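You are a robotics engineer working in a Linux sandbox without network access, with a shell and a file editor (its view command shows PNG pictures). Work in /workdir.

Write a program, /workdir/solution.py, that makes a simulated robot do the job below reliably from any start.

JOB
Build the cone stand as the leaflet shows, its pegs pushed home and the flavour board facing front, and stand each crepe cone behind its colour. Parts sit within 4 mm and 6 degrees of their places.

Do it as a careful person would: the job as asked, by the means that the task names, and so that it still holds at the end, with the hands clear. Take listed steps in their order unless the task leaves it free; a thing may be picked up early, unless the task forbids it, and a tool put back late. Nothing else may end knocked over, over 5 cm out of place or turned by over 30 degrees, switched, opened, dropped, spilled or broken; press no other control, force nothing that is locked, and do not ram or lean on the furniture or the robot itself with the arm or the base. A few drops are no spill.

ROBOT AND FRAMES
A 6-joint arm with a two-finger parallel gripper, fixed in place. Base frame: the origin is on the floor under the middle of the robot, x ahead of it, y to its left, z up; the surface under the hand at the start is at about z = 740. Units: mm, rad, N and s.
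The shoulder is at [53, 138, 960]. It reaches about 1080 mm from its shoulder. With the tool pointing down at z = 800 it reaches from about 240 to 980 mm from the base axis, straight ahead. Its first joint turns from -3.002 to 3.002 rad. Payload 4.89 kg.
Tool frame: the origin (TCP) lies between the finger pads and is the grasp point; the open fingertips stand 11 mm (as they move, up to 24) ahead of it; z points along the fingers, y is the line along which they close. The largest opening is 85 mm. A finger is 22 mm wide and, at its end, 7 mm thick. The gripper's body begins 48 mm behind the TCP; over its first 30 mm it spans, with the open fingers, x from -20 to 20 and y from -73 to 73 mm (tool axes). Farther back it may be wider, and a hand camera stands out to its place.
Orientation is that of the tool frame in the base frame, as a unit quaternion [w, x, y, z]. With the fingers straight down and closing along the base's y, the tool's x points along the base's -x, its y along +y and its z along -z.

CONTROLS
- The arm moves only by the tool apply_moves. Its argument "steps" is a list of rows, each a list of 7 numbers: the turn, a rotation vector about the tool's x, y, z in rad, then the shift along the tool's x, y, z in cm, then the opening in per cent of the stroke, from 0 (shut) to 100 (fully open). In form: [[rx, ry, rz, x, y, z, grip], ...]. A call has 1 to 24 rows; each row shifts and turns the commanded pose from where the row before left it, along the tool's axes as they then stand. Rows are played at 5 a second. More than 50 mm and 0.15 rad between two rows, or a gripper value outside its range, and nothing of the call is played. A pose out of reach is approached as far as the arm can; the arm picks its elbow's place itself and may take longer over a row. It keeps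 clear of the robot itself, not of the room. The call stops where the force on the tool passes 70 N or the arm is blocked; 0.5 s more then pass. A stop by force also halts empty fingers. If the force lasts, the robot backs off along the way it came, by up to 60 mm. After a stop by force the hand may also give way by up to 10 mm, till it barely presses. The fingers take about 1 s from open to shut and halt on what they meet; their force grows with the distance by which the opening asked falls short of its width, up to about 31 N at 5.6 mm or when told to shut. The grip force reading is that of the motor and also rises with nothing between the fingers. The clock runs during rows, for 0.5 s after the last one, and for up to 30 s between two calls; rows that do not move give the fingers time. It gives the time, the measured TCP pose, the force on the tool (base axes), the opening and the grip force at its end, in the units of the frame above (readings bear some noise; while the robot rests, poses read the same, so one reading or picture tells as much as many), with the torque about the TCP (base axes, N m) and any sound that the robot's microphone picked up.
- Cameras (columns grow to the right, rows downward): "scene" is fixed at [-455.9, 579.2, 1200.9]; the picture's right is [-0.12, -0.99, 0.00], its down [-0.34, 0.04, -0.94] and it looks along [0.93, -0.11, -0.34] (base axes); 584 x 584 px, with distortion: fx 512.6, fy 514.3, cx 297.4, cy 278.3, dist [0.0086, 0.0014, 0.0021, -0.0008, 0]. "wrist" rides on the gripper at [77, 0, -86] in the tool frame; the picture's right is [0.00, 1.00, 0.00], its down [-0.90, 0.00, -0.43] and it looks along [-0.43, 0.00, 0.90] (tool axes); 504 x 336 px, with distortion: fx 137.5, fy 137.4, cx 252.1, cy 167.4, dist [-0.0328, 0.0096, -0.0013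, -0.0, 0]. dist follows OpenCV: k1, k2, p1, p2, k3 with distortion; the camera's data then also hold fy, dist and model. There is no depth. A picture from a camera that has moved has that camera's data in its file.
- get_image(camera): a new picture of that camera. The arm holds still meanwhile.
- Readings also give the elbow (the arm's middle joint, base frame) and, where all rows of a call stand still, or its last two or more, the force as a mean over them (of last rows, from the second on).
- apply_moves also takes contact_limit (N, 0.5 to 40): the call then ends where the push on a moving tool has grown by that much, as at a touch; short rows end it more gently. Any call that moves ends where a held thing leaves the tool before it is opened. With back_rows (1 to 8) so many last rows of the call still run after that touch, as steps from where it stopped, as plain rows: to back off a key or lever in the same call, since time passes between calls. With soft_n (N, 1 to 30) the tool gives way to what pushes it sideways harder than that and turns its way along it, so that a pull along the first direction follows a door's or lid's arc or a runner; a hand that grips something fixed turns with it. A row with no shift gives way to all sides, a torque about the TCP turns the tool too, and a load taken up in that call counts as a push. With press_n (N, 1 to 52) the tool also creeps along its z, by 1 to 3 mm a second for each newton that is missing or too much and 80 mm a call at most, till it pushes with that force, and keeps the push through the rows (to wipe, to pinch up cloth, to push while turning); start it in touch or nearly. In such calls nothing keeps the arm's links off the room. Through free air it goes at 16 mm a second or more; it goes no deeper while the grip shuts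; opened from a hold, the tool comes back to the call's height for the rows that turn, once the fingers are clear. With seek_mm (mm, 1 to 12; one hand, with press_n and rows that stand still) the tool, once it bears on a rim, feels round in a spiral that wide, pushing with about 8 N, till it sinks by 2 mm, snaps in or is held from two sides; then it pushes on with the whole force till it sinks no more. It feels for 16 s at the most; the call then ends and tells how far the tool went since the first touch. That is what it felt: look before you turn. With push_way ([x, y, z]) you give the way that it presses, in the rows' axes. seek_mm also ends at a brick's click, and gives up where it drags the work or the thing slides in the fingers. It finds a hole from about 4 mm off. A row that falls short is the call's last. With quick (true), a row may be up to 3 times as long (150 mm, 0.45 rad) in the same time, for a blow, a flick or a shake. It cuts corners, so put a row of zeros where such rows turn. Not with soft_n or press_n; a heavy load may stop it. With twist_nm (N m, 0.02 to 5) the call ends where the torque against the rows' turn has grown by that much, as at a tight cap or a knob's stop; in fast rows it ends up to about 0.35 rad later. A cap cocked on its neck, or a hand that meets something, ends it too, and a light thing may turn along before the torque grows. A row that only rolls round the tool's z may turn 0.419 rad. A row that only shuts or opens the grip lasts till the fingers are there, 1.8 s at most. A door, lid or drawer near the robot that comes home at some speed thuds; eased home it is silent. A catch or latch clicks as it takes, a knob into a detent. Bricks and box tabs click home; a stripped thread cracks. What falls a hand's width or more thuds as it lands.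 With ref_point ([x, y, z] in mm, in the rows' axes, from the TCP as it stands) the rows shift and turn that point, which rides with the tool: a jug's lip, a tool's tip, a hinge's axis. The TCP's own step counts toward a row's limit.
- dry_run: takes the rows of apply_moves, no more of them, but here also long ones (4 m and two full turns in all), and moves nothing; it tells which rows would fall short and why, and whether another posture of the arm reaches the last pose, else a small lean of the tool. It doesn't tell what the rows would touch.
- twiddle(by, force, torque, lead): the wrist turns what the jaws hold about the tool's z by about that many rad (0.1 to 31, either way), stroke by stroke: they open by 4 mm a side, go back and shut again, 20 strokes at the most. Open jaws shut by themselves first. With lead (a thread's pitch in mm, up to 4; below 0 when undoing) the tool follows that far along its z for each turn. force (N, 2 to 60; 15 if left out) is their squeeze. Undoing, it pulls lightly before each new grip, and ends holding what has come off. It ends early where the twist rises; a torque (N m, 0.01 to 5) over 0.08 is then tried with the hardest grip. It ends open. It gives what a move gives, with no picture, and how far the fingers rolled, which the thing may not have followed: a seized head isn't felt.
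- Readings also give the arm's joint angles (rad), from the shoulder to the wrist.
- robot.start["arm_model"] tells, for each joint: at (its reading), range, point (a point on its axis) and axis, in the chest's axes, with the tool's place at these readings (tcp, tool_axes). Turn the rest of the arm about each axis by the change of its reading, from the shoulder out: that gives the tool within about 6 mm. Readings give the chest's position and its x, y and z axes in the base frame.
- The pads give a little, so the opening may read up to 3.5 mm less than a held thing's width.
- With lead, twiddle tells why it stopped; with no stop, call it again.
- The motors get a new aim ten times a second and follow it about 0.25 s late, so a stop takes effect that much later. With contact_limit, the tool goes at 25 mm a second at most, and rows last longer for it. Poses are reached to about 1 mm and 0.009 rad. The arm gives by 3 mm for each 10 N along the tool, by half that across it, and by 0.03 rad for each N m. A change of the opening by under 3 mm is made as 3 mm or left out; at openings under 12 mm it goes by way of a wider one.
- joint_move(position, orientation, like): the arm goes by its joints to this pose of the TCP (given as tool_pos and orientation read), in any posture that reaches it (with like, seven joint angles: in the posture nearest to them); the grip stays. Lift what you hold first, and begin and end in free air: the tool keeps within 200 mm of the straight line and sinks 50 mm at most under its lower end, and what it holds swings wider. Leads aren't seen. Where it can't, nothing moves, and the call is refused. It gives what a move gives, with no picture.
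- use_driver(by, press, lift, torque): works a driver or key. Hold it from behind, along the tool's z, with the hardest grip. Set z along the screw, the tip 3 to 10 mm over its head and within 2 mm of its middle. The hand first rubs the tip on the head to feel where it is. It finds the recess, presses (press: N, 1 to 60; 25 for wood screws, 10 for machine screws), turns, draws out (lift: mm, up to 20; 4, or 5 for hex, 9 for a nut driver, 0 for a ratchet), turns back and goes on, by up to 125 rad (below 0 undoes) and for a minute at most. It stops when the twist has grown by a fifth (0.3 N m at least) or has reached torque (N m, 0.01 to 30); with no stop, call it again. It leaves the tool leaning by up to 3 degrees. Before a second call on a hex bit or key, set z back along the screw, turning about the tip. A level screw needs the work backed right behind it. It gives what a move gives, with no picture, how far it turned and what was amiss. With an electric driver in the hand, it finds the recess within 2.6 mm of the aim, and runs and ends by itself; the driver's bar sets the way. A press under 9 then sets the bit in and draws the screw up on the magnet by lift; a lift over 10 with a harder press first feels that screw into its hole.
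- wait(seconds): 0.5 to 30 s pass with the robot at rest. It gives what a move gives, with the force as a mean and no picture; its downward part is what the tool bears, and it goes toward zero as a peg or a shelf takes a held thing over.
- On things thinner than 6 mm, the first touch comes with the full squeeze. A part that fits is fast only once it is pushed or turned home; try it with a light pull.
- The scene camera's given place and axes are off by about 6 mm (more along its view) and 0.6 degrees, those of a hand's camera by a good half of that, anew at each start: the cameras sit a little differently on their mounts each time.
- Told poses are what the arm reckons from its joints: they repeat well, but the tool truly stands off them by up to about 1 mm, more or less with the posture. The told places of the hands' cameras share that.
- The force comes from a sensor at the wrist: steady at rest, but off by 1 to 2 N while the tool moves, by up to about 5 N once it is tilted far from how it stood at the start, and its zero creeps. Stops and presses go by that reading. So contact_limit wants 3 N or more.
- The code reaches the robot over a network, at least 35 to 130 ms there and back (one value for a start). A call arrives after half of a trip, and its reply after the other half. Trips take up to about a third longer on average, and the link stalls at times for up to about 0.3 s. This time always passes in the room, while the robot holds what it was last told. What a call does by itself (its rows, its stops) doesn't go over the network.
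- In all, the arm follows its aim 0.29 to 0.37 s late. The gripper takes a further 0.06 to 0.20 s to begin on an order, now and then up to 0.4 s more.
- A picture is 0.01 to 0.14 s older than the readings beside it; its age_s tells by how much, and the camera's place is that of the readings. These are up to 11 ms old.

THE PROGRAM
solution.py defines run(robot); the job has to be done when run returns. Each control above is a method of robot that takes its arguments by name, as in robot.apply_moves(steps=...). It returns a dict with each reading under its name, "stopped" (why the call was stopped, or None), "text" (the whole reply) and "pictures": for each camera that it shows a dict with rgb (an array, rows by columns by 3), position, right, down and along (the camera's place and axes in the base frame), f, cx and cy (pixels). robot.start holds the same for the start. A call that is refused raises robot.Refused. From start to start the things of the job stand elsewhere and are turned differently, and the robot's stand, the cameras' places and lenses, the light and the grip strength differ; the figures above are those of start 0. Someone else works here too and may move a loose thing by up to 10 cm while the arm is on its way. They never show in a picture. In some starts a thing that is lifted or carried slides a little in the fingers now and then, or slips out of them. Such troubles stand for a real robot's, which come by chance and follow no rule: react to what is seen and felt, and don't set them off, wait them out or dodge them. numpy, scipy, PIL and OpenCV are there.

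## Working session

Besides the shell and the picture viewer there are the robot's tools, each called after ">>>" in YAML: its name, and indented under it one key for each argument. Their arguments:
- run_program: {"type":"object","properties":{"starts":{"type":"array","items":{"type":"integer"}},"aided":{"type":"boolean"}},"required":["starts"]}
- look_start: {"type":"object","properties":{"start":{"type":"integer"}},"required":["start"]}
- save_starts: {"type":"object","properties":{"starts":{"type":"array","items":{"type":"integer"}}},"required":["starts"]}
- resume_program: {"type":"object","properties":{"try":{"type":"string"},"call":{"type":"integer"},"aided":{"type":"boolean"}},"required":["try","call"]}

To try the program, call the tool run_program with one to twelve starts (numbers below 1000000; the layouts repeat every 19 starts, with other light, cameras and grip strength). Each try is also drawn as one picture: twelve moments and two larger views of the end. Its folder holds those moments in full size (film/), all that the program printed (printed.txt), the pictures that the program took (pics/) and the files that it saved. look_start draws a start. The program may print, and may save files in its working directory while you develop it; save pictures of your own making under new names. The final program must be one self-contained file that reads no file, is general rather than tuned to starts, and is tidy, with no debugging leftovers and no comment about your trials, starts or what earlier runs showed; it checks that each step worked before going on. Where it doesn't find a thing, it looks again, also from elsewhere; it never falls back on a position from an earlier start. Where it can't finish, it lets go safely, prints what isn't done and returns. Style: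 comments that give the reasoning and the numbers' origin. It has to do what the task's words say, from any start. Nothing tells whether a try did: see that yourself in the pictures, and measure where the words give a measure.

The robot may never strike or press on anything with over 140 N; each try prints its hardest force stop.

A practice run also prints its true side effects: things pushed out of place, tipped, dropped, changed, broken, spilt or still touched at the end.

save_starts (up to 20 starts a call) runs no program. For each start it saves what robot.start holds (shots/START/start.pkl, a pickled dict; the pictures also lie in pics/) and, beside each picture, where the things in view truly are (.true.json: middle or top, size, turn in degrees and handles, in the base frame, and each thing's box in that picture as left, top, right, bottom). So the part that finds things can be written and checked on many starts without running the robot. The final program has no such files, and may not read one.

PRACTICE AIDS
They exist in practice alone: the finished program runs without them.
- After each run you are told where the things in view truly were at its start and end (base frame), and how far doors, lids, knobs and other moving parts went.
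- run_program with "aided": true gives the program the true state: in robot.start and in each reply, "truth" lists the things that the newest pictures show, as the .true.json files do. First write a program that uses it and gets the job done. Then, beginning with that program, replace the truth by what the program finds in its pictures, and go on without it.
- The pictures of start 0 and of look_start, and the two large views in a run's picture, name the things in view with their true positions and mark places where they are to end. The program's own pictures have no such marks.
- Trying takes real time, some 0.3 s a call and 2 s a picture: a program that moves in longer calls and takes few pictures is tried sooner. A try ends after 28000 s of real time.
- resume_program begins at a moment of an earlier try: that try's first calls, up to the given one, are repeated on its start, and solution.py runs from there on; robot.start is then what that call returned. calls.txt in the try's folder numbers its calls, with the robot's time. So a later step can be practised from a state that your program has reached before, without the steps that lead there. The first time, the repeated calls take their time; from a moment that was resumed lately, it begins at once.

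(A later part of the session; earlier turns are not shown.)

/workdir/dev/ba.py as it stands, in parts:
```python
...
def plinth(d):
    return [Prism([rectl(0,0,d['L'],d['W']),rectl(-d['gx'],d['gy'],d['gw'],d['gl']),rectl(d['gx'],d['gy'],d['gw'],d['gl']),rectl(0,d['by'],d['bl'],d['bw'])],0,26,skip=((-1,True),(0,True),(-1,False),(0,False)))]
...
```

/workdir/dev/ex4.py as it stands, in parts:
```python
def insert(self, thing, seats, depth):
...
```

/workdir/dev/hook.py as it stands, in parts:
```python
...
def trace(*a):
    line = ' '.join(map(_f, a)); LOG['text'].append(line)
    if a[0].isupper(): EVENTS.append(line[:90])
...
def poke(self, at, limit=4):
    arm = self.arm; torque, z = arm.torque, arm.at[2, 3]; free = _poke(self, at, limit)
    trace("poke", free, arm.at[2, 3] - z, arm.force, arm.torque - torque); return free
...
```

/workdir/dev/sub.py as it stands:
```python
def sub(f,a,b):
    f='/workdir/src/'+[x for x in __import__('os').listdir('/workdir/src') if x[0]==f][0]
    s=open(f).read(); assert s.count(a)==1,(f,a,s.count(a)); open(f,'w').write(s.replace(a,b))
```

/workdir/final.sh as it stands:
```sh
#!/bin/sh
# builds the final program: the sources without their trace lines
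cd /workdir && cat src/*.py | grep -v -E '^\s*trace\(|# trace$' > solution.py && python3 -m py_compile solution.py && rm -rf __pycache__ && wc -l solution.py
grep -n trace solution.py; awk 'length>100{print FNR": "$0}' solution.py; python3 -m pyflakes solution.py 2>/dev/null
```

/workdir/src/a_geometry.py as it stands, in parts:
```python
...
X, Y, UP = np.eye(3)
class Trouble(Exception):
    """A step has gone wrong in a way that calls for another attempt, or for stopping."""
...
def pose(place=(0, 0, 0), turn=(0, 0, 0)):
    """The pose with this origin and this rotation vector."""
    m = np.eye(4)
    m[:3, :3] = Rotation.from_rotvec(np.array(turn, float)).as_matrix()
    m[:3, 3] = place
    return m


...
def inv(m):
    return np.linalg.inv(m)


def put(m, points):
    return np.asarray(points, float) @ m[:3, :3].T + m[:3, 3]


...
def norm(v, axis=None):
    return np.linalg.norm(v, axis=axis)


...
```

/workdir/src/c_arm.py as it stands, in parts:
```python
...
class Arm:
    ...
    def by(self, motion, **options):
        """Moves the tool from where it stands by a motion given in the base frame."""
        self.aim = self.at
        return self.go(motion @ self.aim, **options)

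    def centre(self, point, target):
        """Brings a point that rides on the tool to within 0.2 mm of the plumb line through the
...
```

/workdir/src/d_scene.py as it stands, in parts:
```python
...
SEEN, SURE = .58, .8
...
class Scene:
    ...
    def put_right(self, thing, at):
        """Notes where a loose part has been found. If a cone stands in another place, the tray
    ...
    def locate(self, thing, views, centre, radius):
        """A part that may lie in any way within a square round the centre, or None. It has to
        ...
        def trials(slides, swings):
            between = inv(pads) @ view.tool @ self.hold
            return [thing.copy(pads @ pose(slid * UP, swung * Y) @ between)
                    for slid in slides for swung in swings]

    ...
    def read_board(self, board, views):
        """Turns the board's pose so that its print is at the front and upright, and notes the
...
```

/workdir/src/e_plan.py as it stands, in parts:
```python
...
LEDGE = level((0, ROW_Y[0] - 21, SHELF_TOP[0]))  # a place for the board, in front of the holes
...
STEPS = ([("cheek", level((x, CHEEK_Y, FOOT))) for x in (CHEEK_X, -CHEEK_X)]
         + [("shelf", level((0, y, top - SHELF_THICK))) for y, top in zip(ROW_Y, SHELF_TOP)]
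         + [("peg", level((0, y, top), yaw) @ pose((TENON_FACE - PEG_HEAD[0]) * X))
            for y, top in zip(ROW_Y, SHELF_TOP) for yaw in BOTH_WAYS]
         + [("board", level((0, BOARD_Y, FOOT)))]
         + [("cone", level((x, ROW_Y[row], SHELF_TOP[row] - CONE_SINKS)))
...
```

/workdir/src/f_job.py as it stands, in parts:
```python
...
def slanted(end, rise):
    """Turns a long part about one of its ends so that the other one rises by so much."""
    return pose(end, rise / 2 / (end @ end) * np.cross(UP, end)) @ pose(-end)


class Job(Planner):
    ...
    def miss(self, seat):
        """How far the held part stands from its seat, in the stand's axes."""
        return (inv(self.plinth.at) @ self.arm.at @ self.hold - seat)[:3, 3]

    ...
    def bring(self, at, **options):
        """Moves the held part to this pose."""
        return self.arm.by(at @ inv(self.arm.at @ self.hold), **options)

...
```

```bash
cd /workdir && cat src/c_arm.py src/e_plan.py
```

```text
# -------------------------------------------------------------------------------------- arm

DOWN = pose(turn=(0, np.pi, 0))


def down(place, yaw, tilt=0.):
    """The tool pointing down, with the camera on the side opposite to the heading yaw. A tilt
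    about the closing line swings the fingers toward that heading."""
    return level(place, yaw) @ DOWN @ pose(turn=(0, -tilt, 0))


class Arm:
    """Moves the tool to poses of the base frame, and takes the hand camera's pictures."""
    ROLL_LIMIT = 3.02  # the last joint turns 3.054 rad either way
    BEND = .3  # rad that the elbow keeps from straight, where the arm gets slow and soft
    FOLDED = 230.  # the wrist comes no nearer to the shoulder than this
    GIRTH = 62.  # radius of a ball round each housing of the wrist
    HAND = hand_points(85)

    def __init__(self, robot):
        self.robot, self.mount = robot, Mount()
        self.reading = robot.start
        self.aim = self.at
        self.opening = 85.
        self.walls = []
        self.least_width = -np.inf  # if the fingers are closer than this, their part is gone
        self.random = np.random.default_rng(0)  # so that a repeated look is from elsewhere
        model = robot.start["arm_model"]
        points, axes = np.array(model["point"]), np.array(model["axis"])

        def between(a, b, axis):
            return norm(np.cross(b - a, axis))

        self.root = points[0] + robot.start["chest position"]
        self.offset = (points[5] - points[0]) @ axes[1]
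        self.span = np.cos(self.BEND / 2) * (between(points[1], points[3], axes[1])
                                             + between(points[3], points[4], axes[1]))
        self.wrist = abs((points[6] - points[5]) @ axes[5])
        self.hand = between(points[5], np.array(model["tcp"]), axes[5])

    @property
    def at(self):
        return tool_pose(self.reading)

    @property
    def width(self):
        return self.reading["width"]

    @property
    def force(self):
        return np.array(self.reading["contact_force"])

    def posture(self, tool):
        """For a tool pose: the first joint's angle, the last one's, how much farther the arm
        could go if it keeps 25 mm from the walls, and the middles of the wrist's housings and
        of the forearm's end."""
        centre = tool[:3, 3] - self.hand * tool[:3, 2] - self.root
        swing = (np.arctan2(centre[1], centre[0])
                 - np.arcsin(min(self.offset / norm(centre[:2]), 1)))
        side = heading(swing + np.pi / 2)
        out = np.cross(tool[:3, 2], side)
        out /= norm(out)
        roll = np.arctan2(out @ tool[:3, 1], -out @ tool[:3, 0])
        end = centre - self.offset * side - self.wrist * out
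        links = self.root + [centre, centre - self.wrist * out, end,
                             end + 80 * (UP - heading(swing))]
        hand = put(tool, self.HAND)
        spare = [far - 25 - max(max(links[:, :2] @ way) + self.GIRTH, (hand[:, :2] @ way).max())
                 for way, far in self.walls]
        return swing, roll, min([self.span - norm(end)] + spare), links

    def can_reach(self, tool):
        _, roll, spare, links = self.posture(tool)
        return spare > 0 and norm(links[2] - self.root) > self.FOLDED and abs(roll) < self.ROLL_LIMIT

    def pulled_in(self, tool):
        """The pose, drawn toward the robot as far as is needed to reach it."""
        inward = (self.root - tool[:3, 3]) * (1, 1, 0)
        for _ in range(200):
            if self.posture(tool)[2] > 0:
                break
            tool = shifted(tool, 3 * inward / norm(inward))
        return tool

    def split(self, tool):
        """The tool's heading, counted the way the last joint can go, and its lean."""
        lean = Rotation.align_vectors(tool[:3, 2], -UP)[0]
        upright = lean.as_matrix().T @ tool[:3, :3]
        swing, roll = self.posture(tool)[:2]
        yaw = swing - roll + wrap(np.arctan2(-upright[1, 0], -upright[0, 0]) - swing + roll)
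        return yaw, lean.as_rotvec()

    def way(self, goal, step):
        """Poses along the straight way to the goal. The lean is blended in the base frame, so
        the wrist goes straight too and stays in reach. Long ways start and end at half speed."""
        (yaw, lean), (end_yaw, end_lean) = self.split(self.aim), self.split(goal)
        line = goal[:3, 3] - self.aim[:3, 3]
        n = int(max(norm(line) / step, (abs(end_yaw - yaw) + norm(end_lean - lean)) / .135)) + 1
        shares = np.r_[0, .5, np.ones(n - 1), .5] if step > 20 else np.r_[0, np.ones(n)]
        return [pose(self.aim[:3, 3] + f * line, lean + f * (end_lean - lean))
                @ down(0 * UP, yaw + f * (end_yaw - yaw)) for f in np.cumsum(shares) / n]

    def play(self, rows, **options):
        grip = float(np.clip(self.opening / .85, 0, 100))
        for i in range(0, len(rows), 24):
            steps = [[*map(float, row), grip] for row in rows[i:i + 24]]
            try:
                self.reading = self.robot.apply_moves(steps=steps, **options)
            except self.robot.Refused as refusal:
                self.aim = self.at
                raise Trouble(f"a move was refused ({refusal})") from refusal
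            stopped = self.reading["stopped"] or ""
            gone = "left the tool" in stopped or self.width < self.least_width
            if gone or stopped:
                self.aim = self.at  # after a stop the robot goes on from where it stands
                if gone:
                    raise Dropped("the part slipped out of the fingers")
                return False
        return True

    def go(self, goal, step=40., rest=0, **options):
        """Moves straight to the goal, step mm a row. Tells whether it got there unstopped."""
        way = self.way(goal, step)
        changes = [inv(last) @ at for last, at in zip(way, way[1:])] + [np.eye(4)] * rest
        there = self.play([[*turn_of(c), *c[:3, 3] / 10] for c in changes], **options)
        miss = inv(goal) @ self.at
        if not there or norm(miss[:3, 3]) > 8 or norm(turn_of(miss)) > .04:
            trace("short", miss[:3, 3], turn_of(miss), self.posture(goal)[:3], np.array(self.reading["joint angles"]), self.reading["text"][-200:].replace("\n", " ")) if there else 0
            self.aim = self.at
            return False
        # Rows are relative, so the reckoned aim is drawn toward the readings lest it drift;
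        # only by a part, as a single reading may lie 0.5 mm or 0.0045 rad off the aim.
        free = norm(miss[:3, 3]) < 1.5 or not options
        self.aim = goal @ pose(.3 * free * miss[:3, 3], .3 * free * turn_of(miss))
        return True

    def move(self, goal, **options):
        if not self.go(goal, **options):
            raise Trouble(f"a move was cut short ({self.reading['stopped']})")

    def by(self, motion, **options):
        """Moves the tool from where it stands by a motion given in the base frame."""
        self.aim = self.at
        return self.go(motion @ self.aim, **options)

    def centre(self, point, target):
        """Brings a point that rides on the tool to within 0.2 mm of the plumb line through the
        target. Steps under 1 mm are not followed, so each correction is made as a small hop."""
        for _ in range(5):
            miss = target - put(self.at, point)
            if norm(miss[:2]) < .2 and abs(miss[2]) < 1:
                break
            hop = np.array([miss + 4 * UP, 0 * UP, -4 * UP, 0 * UP]) @ self.at[:3, :3] / 10
            self.play(np.c_[0 * hop, hop])
        self.aim = self.at

    def grip(self, opening):
        self.opening = opening
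        self.play([np.zeros(6)])
        return self.width

    def look(self):
        picture = self.robot.get_image(camera="wrist")["pictures"]["wrist"]
        return View(picture, self.reading, self.mount)


# ------------------------------------------------------------------------- grips and places

class Grip:
    """A way to hold a part, given by where the shut fingertips stand, the hand's heading and
    its tilt, all in the part's frame, or on the table when the part lies there in a rest.
    Only a final grip serves to put the part in its seat."""

    def __init__(self, cost, width, tips, yaw, tilt=0., rest=np.eye(4), final=True):
        self.cost, self.width, self.final = cost, width, final
        self.opening, self.shut, self.widest = width + 14, 0., width + 2.5
        self.tool = inv(rest) @ down(tips, yaw, tilt) @ pose((0, 0, -tip_reach(width)))
        self.pads = pose(12 * UP)  # the point of the tool about which the part swings

    def passes(self, shape):
        """Whether the open fingers clear the part itself, even if they are 2 mm off."""
        fingers = hand_boxes(self.opening - 4, self.opening)
        return box_gaps(fingers, self.tool, shape.skin, -np.inf).min() > 1

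    def askew(self):
        """Rough forms of the grip, to fetch a part from a tight place: out of line with its
        faces, which then take up to 6 mm more room, off their middle, or less deep."""
        for about_x, about_z, shift in itertools.product((0, .35, -.35), (0, .35, -.35),
                                                         (0 * X, 6 * X, -6 * X, -4 * UP)):
            grip, turn = copy.copy(self), (about_x, 0, about_z)
            grip.tool = self.tool @ self.pads @ pose(shift, turn) @ inv(self.pads)
            grip.cost, grip.final = self.cost + 30 * norm(turn) + norm(shift), False
            grip.opening += 10 * norm(turn)
            grip.widest += 12 * norm(turn)
            yield grip


def cone_grip(depth, tilt):
    """A grip by the rim, with the fingertips so far past it. A crepe breaks under the 20 N
    that the jaws give from about a millimetre under a thing's width, so they close only to
    where they touch. The pads stand a little nearer at their tips than at their roots: deep
    between them, a cone that begins to slide wedges itself."""
    ahead = np.array([np.sin(tilt), 0, -np.cos(tilt)])
    grip = Grip(12 * abs(tilt) + (42 - depth) ** 2 / 20, 50,
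                (CONE.RIM - 5) * UP + (depth - 5) * ahead, 0, tilt)
    grip.opening, grip.shut = 59., np.interp(depth, (24, 40), (49, 48.7))
    grip.pads = pose((tip_reach(50) - depth + 5) * UP)
    return grip


def head_grip(yaw, tilt, aside):
    """A peg's head lengthwise, with one finger 1 mm over the shank, which is 8 mm high and
    10 mm wide. It serves to fetch a peg that lies alongside something tall."""
    grip = Grip(12 + abs(aside) / 2, 16, (10.5, 0, 9 + 5 * abs(np.sin(tilt))), yaw, tilt,
                final=False)
    grip.tool = grip.tool @ pose(aside * X)
    return grip


def web_grip(x, yaw, tilt):
    """A shelf by the wood between two of its holes, which takes no room beside it. The pads'
    edges meet each hole's wall about 14 mm from its middle."""
    return Grip(20 + 30 * abs(tilt), HOLE_PITCH - 28, (x, 0, 2 + 11 * abs(tilt)), yaw, tilt,
                final=False)


def rescue_grips(name, points, lines, final, rests=slice(None)):
    """Grips over these points of a part that lies in one of its rests, along those of the lines
    (axis, width) that are level then. Taken with the hand tilted one way and put down with it
    tilted the other way, the part makes a quarter turn."""
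    shape, grips = KINDS[name].shape, []
    for rest, point, (axis, width) in itertools.product(RESTS[name][rests], points, lines):
        line, (x, y, z) = rest[:3, :3] @ axis, put(rest, point)
        for side, tilt, clear in itertools.product((QUARTER, -QUARTER),
                                                   (0, .35, -.35, .7, -.7, .87, -.87), (1., 3.5)):
            # A tilted finger, 22 mm wide, comes nearest to the table with one corner.
            tips = (x, y, max(z - 14, 0) + clear + 11 * abs(np.sin(tilt)))
            grip = Grip(8 + 4 * clear, width, tips, np.arctan2(line[1], line[0]) + side, tilt,
                        rest, final)
            if abs(line[2]) < .1 and grip.passes(shape):
                grips.append(grip)
    return grips


BOTH_WAYS = (0., np.pi)
GRIPS = {
    # Across the back tenon: the cheek can't swing, and the camera sees its whole face.
    "cheek": [Grip(0, 26, (0, TENON_Y, SHOULDERS[1] + 3), yaw) for yaw in BOTH_WAYS]
    # Where that is too far: across the front one, tilted so that the links pass the back one.
    + [Grip(10 * tilt, 26, (8 * np.sin(tilt) * np.cos(yaw), -TENON_Y,
                            SHOULDERS[0] + 2 + 11 * np.sin(tilt)), yaw, tilt)
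       for yaw in BOTH_WAYS for tilt in (.55, .7)]
    + rescue_grips("cheek", [(0, TENON_Y, SHOULDERS[1] + 14), (0, -TENON_Y, SHOULDERS[0] + 14)],
                   [(Y, 26)], True),
    "shelf": [Grip(abs(x) / 5 + 30 * abs(tilt), 56, (x, 0, z + 11 * abs(tilt)), yaw, tilt)
              for yaw in BOTH_WAYS for x in (0, -20, 20, -45, 45)
              for z, tilt in ((1.5, 0), (1.5, .4), (1.5, -.4))]
    + [Grip(15 + abs(x) / 5, 56, (x, 0, 6), yaw) for yaw in BOTH_WAYS for x in (0, -45, 45)]
    + [web_grip(*way) for way in itertools.product((-HOLE_PITCH / 2, HOLE_PITCH / 2),
                                                   (QUARTER, -QUARTER), (0, .25, -.25))],
    # The pads end 1.5 mm behind the head's face.
    "peg": [Grip(0, 16, (PEG_HEAD[0] + 12.5, 0, 2), yaw) for yaw in BOTH_WAYS]
    + rescue_grips("peg", [(10.5, 0, 8)], [(Y, 16), (UP, 17)], False)
    + [head_grip(*way) for way in itertools.product((QUARTER, -QUARTER),
                                                    (0, .2, -.2, .35, -.35, .55, -.55), (0, 6, -6))]
    # End to end only where it lies on its side or back: else a finger rides up the shank's tip.
    + rescue_grips("peg", [(0, 0, 5)], [(X, 37)], False, slice(2, None)),
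    # By its upper 16 mm only, as the fingers' links have little room in front of the shelf.
    "board": [Grip(abs(x - 25) / 5, 8, (-x * np.cos(yaw), 0, BOARD_HEIGHT - 16), yaw)
              for yaw in BOTH_WAYS for x in (25, 0, 45, -25)]
    + rescue_grips("board", [(x, 0, BOARD_HEIGHT / 2) for x in (-70, 0, 70)],
                   [(UP, BOARD_HEIGHT), (Y, 8)], False),
    # Far and fallen cones need a tilted hand.
    "cone": [cone_grip(depth, tilt) for depth in (42, 34, 24)
             for tilt in (*np.arange(-7, 8) * .125, -1.35, 1.35)]}
# How far a part rises straight up: out of its holder, and a cone also over the other cones.
LIFTS = {"cheek": 40, "shelf": 30, "peg": 30, "board": 30, "cone": 145}

FOOT = PLINTH_TOP - GROOVE_DEPTH  # the height at which the cheeks and the board stand
ROW_Y = (CHEEK_Y - TENON_Y, CHEEK_Y + TENON_Y)  # front and back
SHELF_TOP = [FOOT + z + SHELF_THICK for z in SHOULDERS]
CONE_SINKS = 76.5  # the cone is as wide as its hole this far over its tip
TENON_FACE = CHEEK_X + 4.5
LEAN = .2 * X  # of the board as it is put in: the hand has no room in front of the shelf otherwise
LEDGE = level((0, ROW_Y[0] - 21, SHELF_TOP[0]))  # a place for the board, in front of the holes

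# The leaflet's steps: a kind of part and its seat, which is a pose in the plinth's frame.
STEPS = ([("cheek", level((x, CHEEK_Y, FOOT))) for x in (CHEEK_X, -CHEEK_X)]
         + [("shelf", level((0, y, top - SHELF_THICK))) for y, top in zip(ROW_Y, SHELF_TOP)]
         + [("peg", level((0, y, top), yaw) @ pose((TENON_FACE - PEG_HEAD[0]) * X))
            for y, top in zip(ROW_Y, SHELF_TOP) for yaw in BOTH_WAYS]
         + [("board", level((0, BOARD_Y, FOOT)))]
         + [("cone", level((x, ROW_Y[row], SHELF_TOP[row] - CONE_SINKS)))
            for row in (1, 0) for x in (0, -HOLE_PITCH, HOLE_PITCH)])


# --------------------------------------------------------------------------------- planning

class Planner(Scene):
    """Chooses grips, and stops on the way for parts that must be turned over first."""
    # Gaps for the hand's boxes and the wrist: those that are wished for, and the least. The
    # boxes of the slanting links have empty corners.
    WISHED = np.array([4, 6, 7, 7, 10, 15, 15, 15, 30])
    LEAST = np.array([0, -1, -2.5, -2.5, -1, 0, 0, 0, 0])
    REGRIP = 70.  # the cost of putting a part down and taking it anew

    def __init__(self, robot):
        super().__init__(robot)
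        self.layovers = []  # stops for the part in hand, each with the cost from there on

    def hindrance(self, tool, grip, opening, rise, points):
        """A cost for gripping or letting go at this tool pose: more, the closer things stand,
        the more the hand is tilted, and the nearer its last joint is to its limit."""
        arm = self.arm
        if tool[2, 2] > -.55 or not all(arm.can_reach(shifted(tool, z * UP)) for z in (0, rise)):
            return np.inf
        gaps = self.gaps(tool, grip.width, opening, points)
        if (gaps < self.LEAST).any():
            return np.inf
        return (((self.WISHED - gaps).clip(0) ** 2 / self.WISHED).sum() + 15 * (1 + tool[2, 2])
                + 4 * max(0., abs(arm.posture(tool)[1]) - 2.5))

    def easiest(self, thing, at, grip, points, taking=False, tool=None):
        """Of the poses that are alike to this one, the least hindered for a grip, with its cost.
        The tool's pose in the part's frame is that of the grip unless it is given."""
        poses = thing.alike(at)
        rise = LIFTS[thing.name] if taking else 100 if thing.name == "cone" else 45
        costs = [self.hindrance(m @ (grip.tool if tool is None else tool), grip,
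                                grip.opening if taking else grip.width + 6, rise, points)
                 for m in poses]
        return min(costs), poses[np.argmin(costs)]

    def at_seat(self, thing, seat, grip, points, tool=None):
        """The cost of letting go at the seat, and the best of the seats that are alike."""
        def easiest(at):
            return self.easiest(thing, self.plinth.at @ at, grip, points, tool=tool)

        if not grip.final:
            return np.inf, seat
        if thing.name == "board":
            return max(easiest(LEDGE)[0], easiest(seat @ pose(13.5 * UP, LEAN))[0]), seat
        cost, at = easiest(seat)
        return cost, inv(self.plinth.at) @ at

    def free_places(self, thing):
        """Roomy places well within reach and near the part, the best first, and the map."""
        ground = self.ground
        room = ground.room(self.without(thing))
        merit = (np.minimum(room, 150) - abs(norm(ground.grid[..., :2], 2) - 560) / 4
                 - norm(ground.grid - thing.middle, 2) / 15 - 999 * (room < 30))
        places = []
        for _ in range(20):
            places.append(ground.grid[np.unravel_index(merit.argmax(), merit.shape)])
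            merit[norm(ground.grid - places[-1], 2) < 80] = -np.inf
        return places, room

    def stops(self, thing):
        """Poses in which the part may be put down, at the first two places that have room for it.
        The fingers may keep it 1.5 mm too high."""
        places, room = self.free_places(thing)
        rests = RESTS[thing.name][:1 if thing.name == "shelf" else None]
        groups = [[at @ rest for at in turned(level(place + 1.5 * UP, yaw_of(self.plinth.at)), 8)
                   for rest in rests
                   if room[self.ground.cells(thing.copy(at @ rest).skin)].min() > 12]
                  for place in places]
        stops = sum([group for group in groups if group][:2], [])
        if thing.name == "cone":
            stops += [at for at in self.holes if not self.is_taken(thing.copy(at), thing)][-3:]
        return stops

    def detours(self, thing, seat, points):
        """The stops, each with the least cost from there to the seat by up to three more grips,
        and for each grip the least cost that is left once the part is held with it."""
        grips, stops = GRIPS[thing.name], self.stops(thing)
        own = np.array([grip.cost for grip in grips])
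        direct = np.array([self.at_seat(thing, seat, grip, points)[0] for grip in grips])
        there = np.zeros((len(stops), len(grips)))
        for i, at in enumerate(stops):
            near = points[norm(points - at[:3, 3], 1) < 480]
            there[i] = [self.easiest(thing, at, grip, near, True)[0] for grip in grips]
        left = direct
        for _ in range(3):
            # A stop from which no way is known is the last resort.
            further = self.REGRIP + (there + own + left).min(1, initial=999)
            left = np.minimum(direct, (there + further[:, None]).min(0, initial=np.inf))
        return list(zip(further, stops)), left

    def plan(self, thing, seat):
        """The best grip for a loose part. Also notes the stops that may be needed with it."""
        points, grips = self.obstacles(thing), GRIPS[thing.name]
        self.layovers = []

        def cheapest(grips, left):
            best = (np.inf, None, None)
            for i in np.argsort([grip.cost for grip in grips], kind="stable"):
                if grips[i].cost < best[0]:
                    cost, at = self.easiest(thing, thing.at, grips[i], points, True)
                    cost += grips[i].cost
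                    if cost < best[0]:
                        best = min(best, (cost + left(i), at, grips[i]), key=lambda b: b[0])
            return best

        cost, at, grip = cheapest(grips, lambda i: self.at_seat(thing, seat, grips[i], points)[0])
        if cost > self.REGRIP:
            self.layovers, left = self.detours(thing, seat, points)
            cost, at, grip = cheapest(grips, lambda i: left[i])
        if not grip and thing.name != "cone":
            rough = [other for grip in grips for other in grip.askew() if other.passes(thing.shape)]
            cost, at, grip = cheapest(rough, lambda i: 0)
        trace("plan", thing.name, cost, grip and grip.cost, grip and (at @ grip.tool)[2, :3], len(self.layovers))
        if not grip:
            thing.known = False  # it may lie otherwise than it seemed to
            raise NoGrip(f"no grip on the {thing.name} is within reach")
        thing.at = at
        return grip

    def plan_shove(self, shelf):
        """The hand's pose and its stroke, or None, to push a shelf that stands on its edge over
        with shut fingers, toward the side that has more room."""
        points, room = self.obstacles(shelf), self.ground.room(self.without(shelf))
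        best = (np.inf, None)
        for side, x, yaw in itertools.product((1, -1), (-34, 34), np.arange(8) * np.pi / 4):
            stroke = 56 * shelf.at[:3, 2] * (side, side, 0)
            grip = Grip(0, 0, shelf.middle + x * shelf.at[:3, 0] + 16 * UP - .45 * stroke, yaw)
            cost = sum(self.hindrance(shifted(grip.tool, way), grip, 0, 50, points)
                       for way in (0 * stroke, stroke))
            cost -= room[self.ground.cells(shelf.skin + stroke)].clip(0, 40).mean()
            best = min(best, (cost, (grip.tool, stroke)), key=lambda b: b[0])
        trace("shove", best[0], best[1] and best[1][1])
        return best[1]

    def destination(self, seat):
        """Where the held part goes next, as it now sits in the fingers: the seat and None, or
        None and a stop."""
        thing, tool, points = self.held, inv(self.hold), self.obstacles()
        cost, seat = self.at_seat(thing, seat, self.grip, points, tool)
        if cost == np.inf and not self.layovers:
            self.layovers = self.detours(thing, seat, points)[0]
        best = (cost, seat, None)
        for further, stop in self.layovers:
            cost, at = self.easiest(thing, stop, self.grip, points, tool=tool)
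            best = min(best, (further + cost, None, at), key=lambda b: b[0])
        return best[1:] if best[0] < np.inf else (None, self.as_it_hangs())

    def as_it_hangs(self):
        """A pose on the bare table for the held part, without turning it."""
        thing = self.held.copy(self.arm.at @ self.hold)
        lowest = min(thing.skin[:, 2].min(), put(self.arm.at, hand_points(85))[:, 2].min())
        return shifted(thing.at, self.free_places(thing)[0][0] - (*thing.middle[:2], lowest))
```

```bash
cd /workdir && ls runs | tail -14; for d in runs/051*; do echo $d; grep -E "felt|BOARD|board top" -h $d/trace.txt | cut -c1-150;  grep -E " in |wall" -h $d/trace.txt | tail -2 | cut -c1-170; done
```

```text
050_start303
050_start304
051_start305
051_start310
051_start311
051_start312
051_start313
051_start314
051_start315
051_start316
051_start317
051_start318
051_start319
051_start320
runs/051_start305
felt [-0.2 0.4 -0.5] [0.6 0.2 1.3] [0.010 0.060 0.000]
board top 3.16 15.56
BOARD HIGH 3.16 15.56
board top 0.061 0.26
wall [0.4 -0.3 17.3] [1.1 -1.1 -0.3] [-0.210 -0.070 -0.010]
wall -8.64 [8.4 -0.7 20.4] [1.1 -0.7 -0.9] [0.120 0.170 0.030]
runs/051_start310
felt [0.249 -0.097 -0.031] [0.3 0.9 3.0] [0.030 -0.020 0.000]
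felt [-0.1 1.2 -0.2] [-0.2 0.9 3.0] [-0.090 -0.140 0.030]
board top -0.12 -0.12
wall [-0.7 0.3 17.8] [-1.4 -1.5 0.0] [-0.040 0.060 -0.010]
wall 0.81 [-1.1 0.6 21.4] [2.1 1.0 2.0] [0.060 -0.020 -0.070]
runs/051_start311
felt [-0.0 0.5 0.2] [0.200 0.400 -0.300] [0.030 0.000 -0.030]
felt [0.3 -0.9 -0.5] [-0.4 0.4 0.7] [-0.040 -0.080 -0.010]
felt [0.6 0.5 9.1] [0.6 0.2 1.8] [-0.020 -0.070 0.000]
board top -0.43 -0.43
stopped stopped in row 2: the held thing left the tool; the commanded pose is now the measured one
wall -5.67 [5.4 -0.2 20.3] [0.1 -1.0 -1.1] [0.040 -0.150 -0.050]
runs/051_start312
felt [0.005 0.460 -0.344] [0.1 0.1 0.9] [0.080 -0.040 0.040]
felt [0.451 0.138 -0.052] [0.4 0.5 1.1] [0.020 0.040 0.000]
board top 2.64 15.14
BOARD HIGH 2.64 15.14
board top -0.46 -0.16
wall [-0.1 -0.5 17.4] [-1.2 -1.3 0.1] [-0.010 0.040 0.020]
wall -9.62 [9.3 -2.2 20.8] [-0.300 0.300 -0.400] [0.080 0.100 0.100]
runs/051_start313
felt [0.9 1.1 0.3] [-0.2 0.3 1.2] [0.050 -0.070 0.010]
board top 2.98 15.68
BOARD HIGH 2.98 15.68
board top 0.077 -0.023
wall [-0.3 -0.2 18.1] [-1.0 -0.7 -0.8] [0.100 -0.080 0.020]
wall -7.38 [7.1 0.6 20.4] [-0.4 2.4 -0.2] [0.040 -0.100 -0.140]
runs/051_start314
felt [-0.3 0.5 -1.1] [1.5 0.2 1.7] [0.070 0.160 -0.030]
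board top 2.82 15.42
BOARD HIGH 2.82 15.42
board top -0.28 -0.38
wall [1.0 0.2 17.6] [-1.2 0.0 -0.9] [-0.050 0.040 0.000]
wall -2.87 [2.6 0.0 20.9] [0.7 1.8 2.0] [0.210 -0.020 -0.030]
runs/051_start315
felt [0.2 -0.4 -0.9] [0.7 -0.2 1.0] [0.140 0.110 0.010]
board top -0.36 -0.46
wall [-0.2 -0.7 17.7] [-0.6 -1.0 -1.5] [-0.020 0.210 0.000]
wall 0.73 [-1.0 -0.7 20.9] [0.5 -0.1 0.9] [0.010 0.000 0.030]
runs/051_start316
felt [-0.3 0.5 -0.4] [0.6 -0.4 0.8] [0.100 0.010 -0.010]
felt [0.334 0.117 -0.194] [0.6 -0.3 1.0] [0.070 -0.010 0.000]
board top -0.29 -0.39
wall [0.8 -1.0 17.9] [-2.2 -0.6 1.3] [0.090 0.420 0.010]
wall -0.26 [-0.0 -2.1 20.0] [0.3 -2.5 -1.1] [0.050 -0.040 0.060]
runs/051_start317
felt [0.9 -0.5 -0.9] [0.4 -0.8 2.1] [0.150 -0.010 0.000]
board top 0.24 -0.16
wall [0.2 -0.7 18.8] [0.7 -0.7 -0.4] [0.030 -0.010 0.010]
wall -0.20 [-0.1 -1.2 20.1] [0.3 -2.4 -0.3] [0.060 -0.010 0.060]
runs/051_start318
felt [0.6 0.7 -0.9] [-0.2 0.7 1.8] [-0.050 -0.030 0.040]
felt [-0.040 0.044 -0.334] [-0.8 1.2 1.2] [-0.160 -0.130 -0.010]
board top -0.42 -0.62
wall [0.0 -0.0 18.0] [-3.3 0.6 -0.6] [-0.020 0.260 0.060]
wall 1.87 [-2.2 -0.1 20.6] [0.300 -0.200 -0.100] [-0.020 -0.020 0.010]
runs/051_start319
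felt [-0.260 -0.164 -0.458] [0.1 -1.3 0.0] [0.200 0.010 0.030]
board top 0.38 0.076
wall [0.9 -0.7 18.3] [-1.1 -0.7 -0.6] [0.060 0.070 0.020]
wall 0.97 [-1.2 -0.1 20.3] [0.1 -2.5 -0.2] [0.160 -0.100 0.060]
runs/051_start320
felt [-0.0 0.6 -0.6] [0.7 -0.3 1.9] [0.100 0.110 0.010]
board top -0.75 -0.85
wall [-0.2 -0.5 17.4] [-0.3 -1.5 0.4] [-0.070 0.170 0.010]
wall -0.43 [0.1 -1.4 20.1] [0.7 -3.1 -1.1] [0.090 0.050 0.100]
```

```bash
cd /workdir && mkdir -p old/051 && cp src/*.py old/051/ && grep -n "locate(" src/*.py dev/hook.py dev/ex1[1-4].py && cat > dev/e53.py <<'EOF'
import sys; sys.path.insert(0,'/workdir/dev')
from sub import sub
sub('f','''        self.bring(rim @ pose(end / 9 - 4.5 * UP) @ slanted(end, 13), step=1.05, contact_limit=3)
        along = (put(inv(rim) @ self.arm.at @ self.hold, end) - end)[0]
        trace("wall", along * np.sign(end[0]), self.miss(seat), self.arm.force, self.arm.torque)
        self.poke(rim @ pose(along * X + end / 100 - 4.5 * UP), 6)
''','''        way, along = end / norm(end), -np.inf
        for _ in range(3):  # rubbing can end the move too, but hardly twice at one place
            self.bring(rim @ pose(10 * way - 4.5 * UP) @ slanted(end, 13), step=1.05,
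                       contact_limit=3)
            last, along = along, (put(inv(rim) @ self.arm.at @ self.hold, end) - end) @ way
            trace("wall", along, self.miss(seat), self.arm.force, self.arm.torque)
            if not last + 1.5 < along < -1.5:
                break
        self.poke(rim @ pose((along + .9) * way - 4.5 * UP), 6)
''')
sub('d','''        """Poses in which a part is likely to be: as it was, seated, as the kit is laid out, or
        lying like that on the stand."""
        poses = [thing.at] + [self.plinth.at @ seat for name, seat in STEPS if name == thing.name]
''','''        """Poses in which a part is likely to be: as it was, where the hand stands it on the stand,
        as the kit is laid out, or lying like that on the stand."""
        poses = [thing.at] + [self.plinth.at @ seat for name, seat in STEPS + [("board", LEDGE)]
                              if name == thing.name]
''')
sub('d','''        """A part that may lie in any way within a square round the centre, or None. It has to
        fit the pictures' edges, and to fill room in which they show something new."""
''','''        """Finds a part that may lie in any way within a square round the centre. It has to fit
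        the pictures' edges, and to fill room in which they show something new. Returns the
        share of its edges that agree and the part, or 0 and None."""
''')
sub('d','''        return trials[0][2] if trials else None

    def search(self, thing):
        """Looks for a part that has fallen or been moved: round the place where it was last,
        then all over the table. Where it is found, it is measured from close by."""
''','''        return trials[0][::2] if trials else (0, None)

    def sightings(self, thing):
        """Looks for a part round the place where it was last, then all over the table. Where it
        seems to be, it is located from close by. Yields each result, with the pictures."""
''')
sub('d','''                found = self.locate(thing, views, place, 170 + size / 2)
''','''                _, found = self.locate(thing, views, place, 170 + size / 2)
''')
sub('d','''                    found = self.locate(found, close, found.middle, 30 + size * .7)
                if found:
                    self.put_right(thing, found.at)
                    if thing.name == "board":
                        self.read_board(thing, close)
                    return
        raise Trouble(f"the {thing.name} was not found")
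''','''                    yield (*self.locate(found, close, found.middle, 30 + size * .7), close)

    def search(self, thing):
        """Finds a part that has fallen or been moved. The stand's straight edges can mimic a
        part, so a middling fit counts only if there is no good one anywhere."""
        score, found, views = 0, None, []
        for sighting in self.sightings(thing):
            if sighting[0] > score:
                score, found, views = sighting
            if score > SURE - .05:
                break
        if not found:
            raise Trouble(f"the {thing.name} was not found")
        self.put_right(thing, found.at)
        if thing.name == "board":
            self.read_board(thing, views)
''')
sub('c','''        return spare > 0 and norm(links[2] - self.root) > self.FOLDED and abs(roll) < self.ROLL_LIMIT
''','''        return (spare > 0 and norm(links[2] - self.root) > self.FOLDED
                and abs(roll) < self.ROLL_LIMIT)
''')
EOF
python3 dev/e53.py && ./final.sh && cat src/a_geometry.py
```

```text
src/d_scene.py:281:    def locate(self, thing, views, centre, radius):
src/d_scene.py:315:                found = self.locate(thing, views, place, 170 + size / 2)
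src/d_scene.py:320:                    found = self.locate(found, close, found.middle, 30 + size * .7)
2326 solution.py
```

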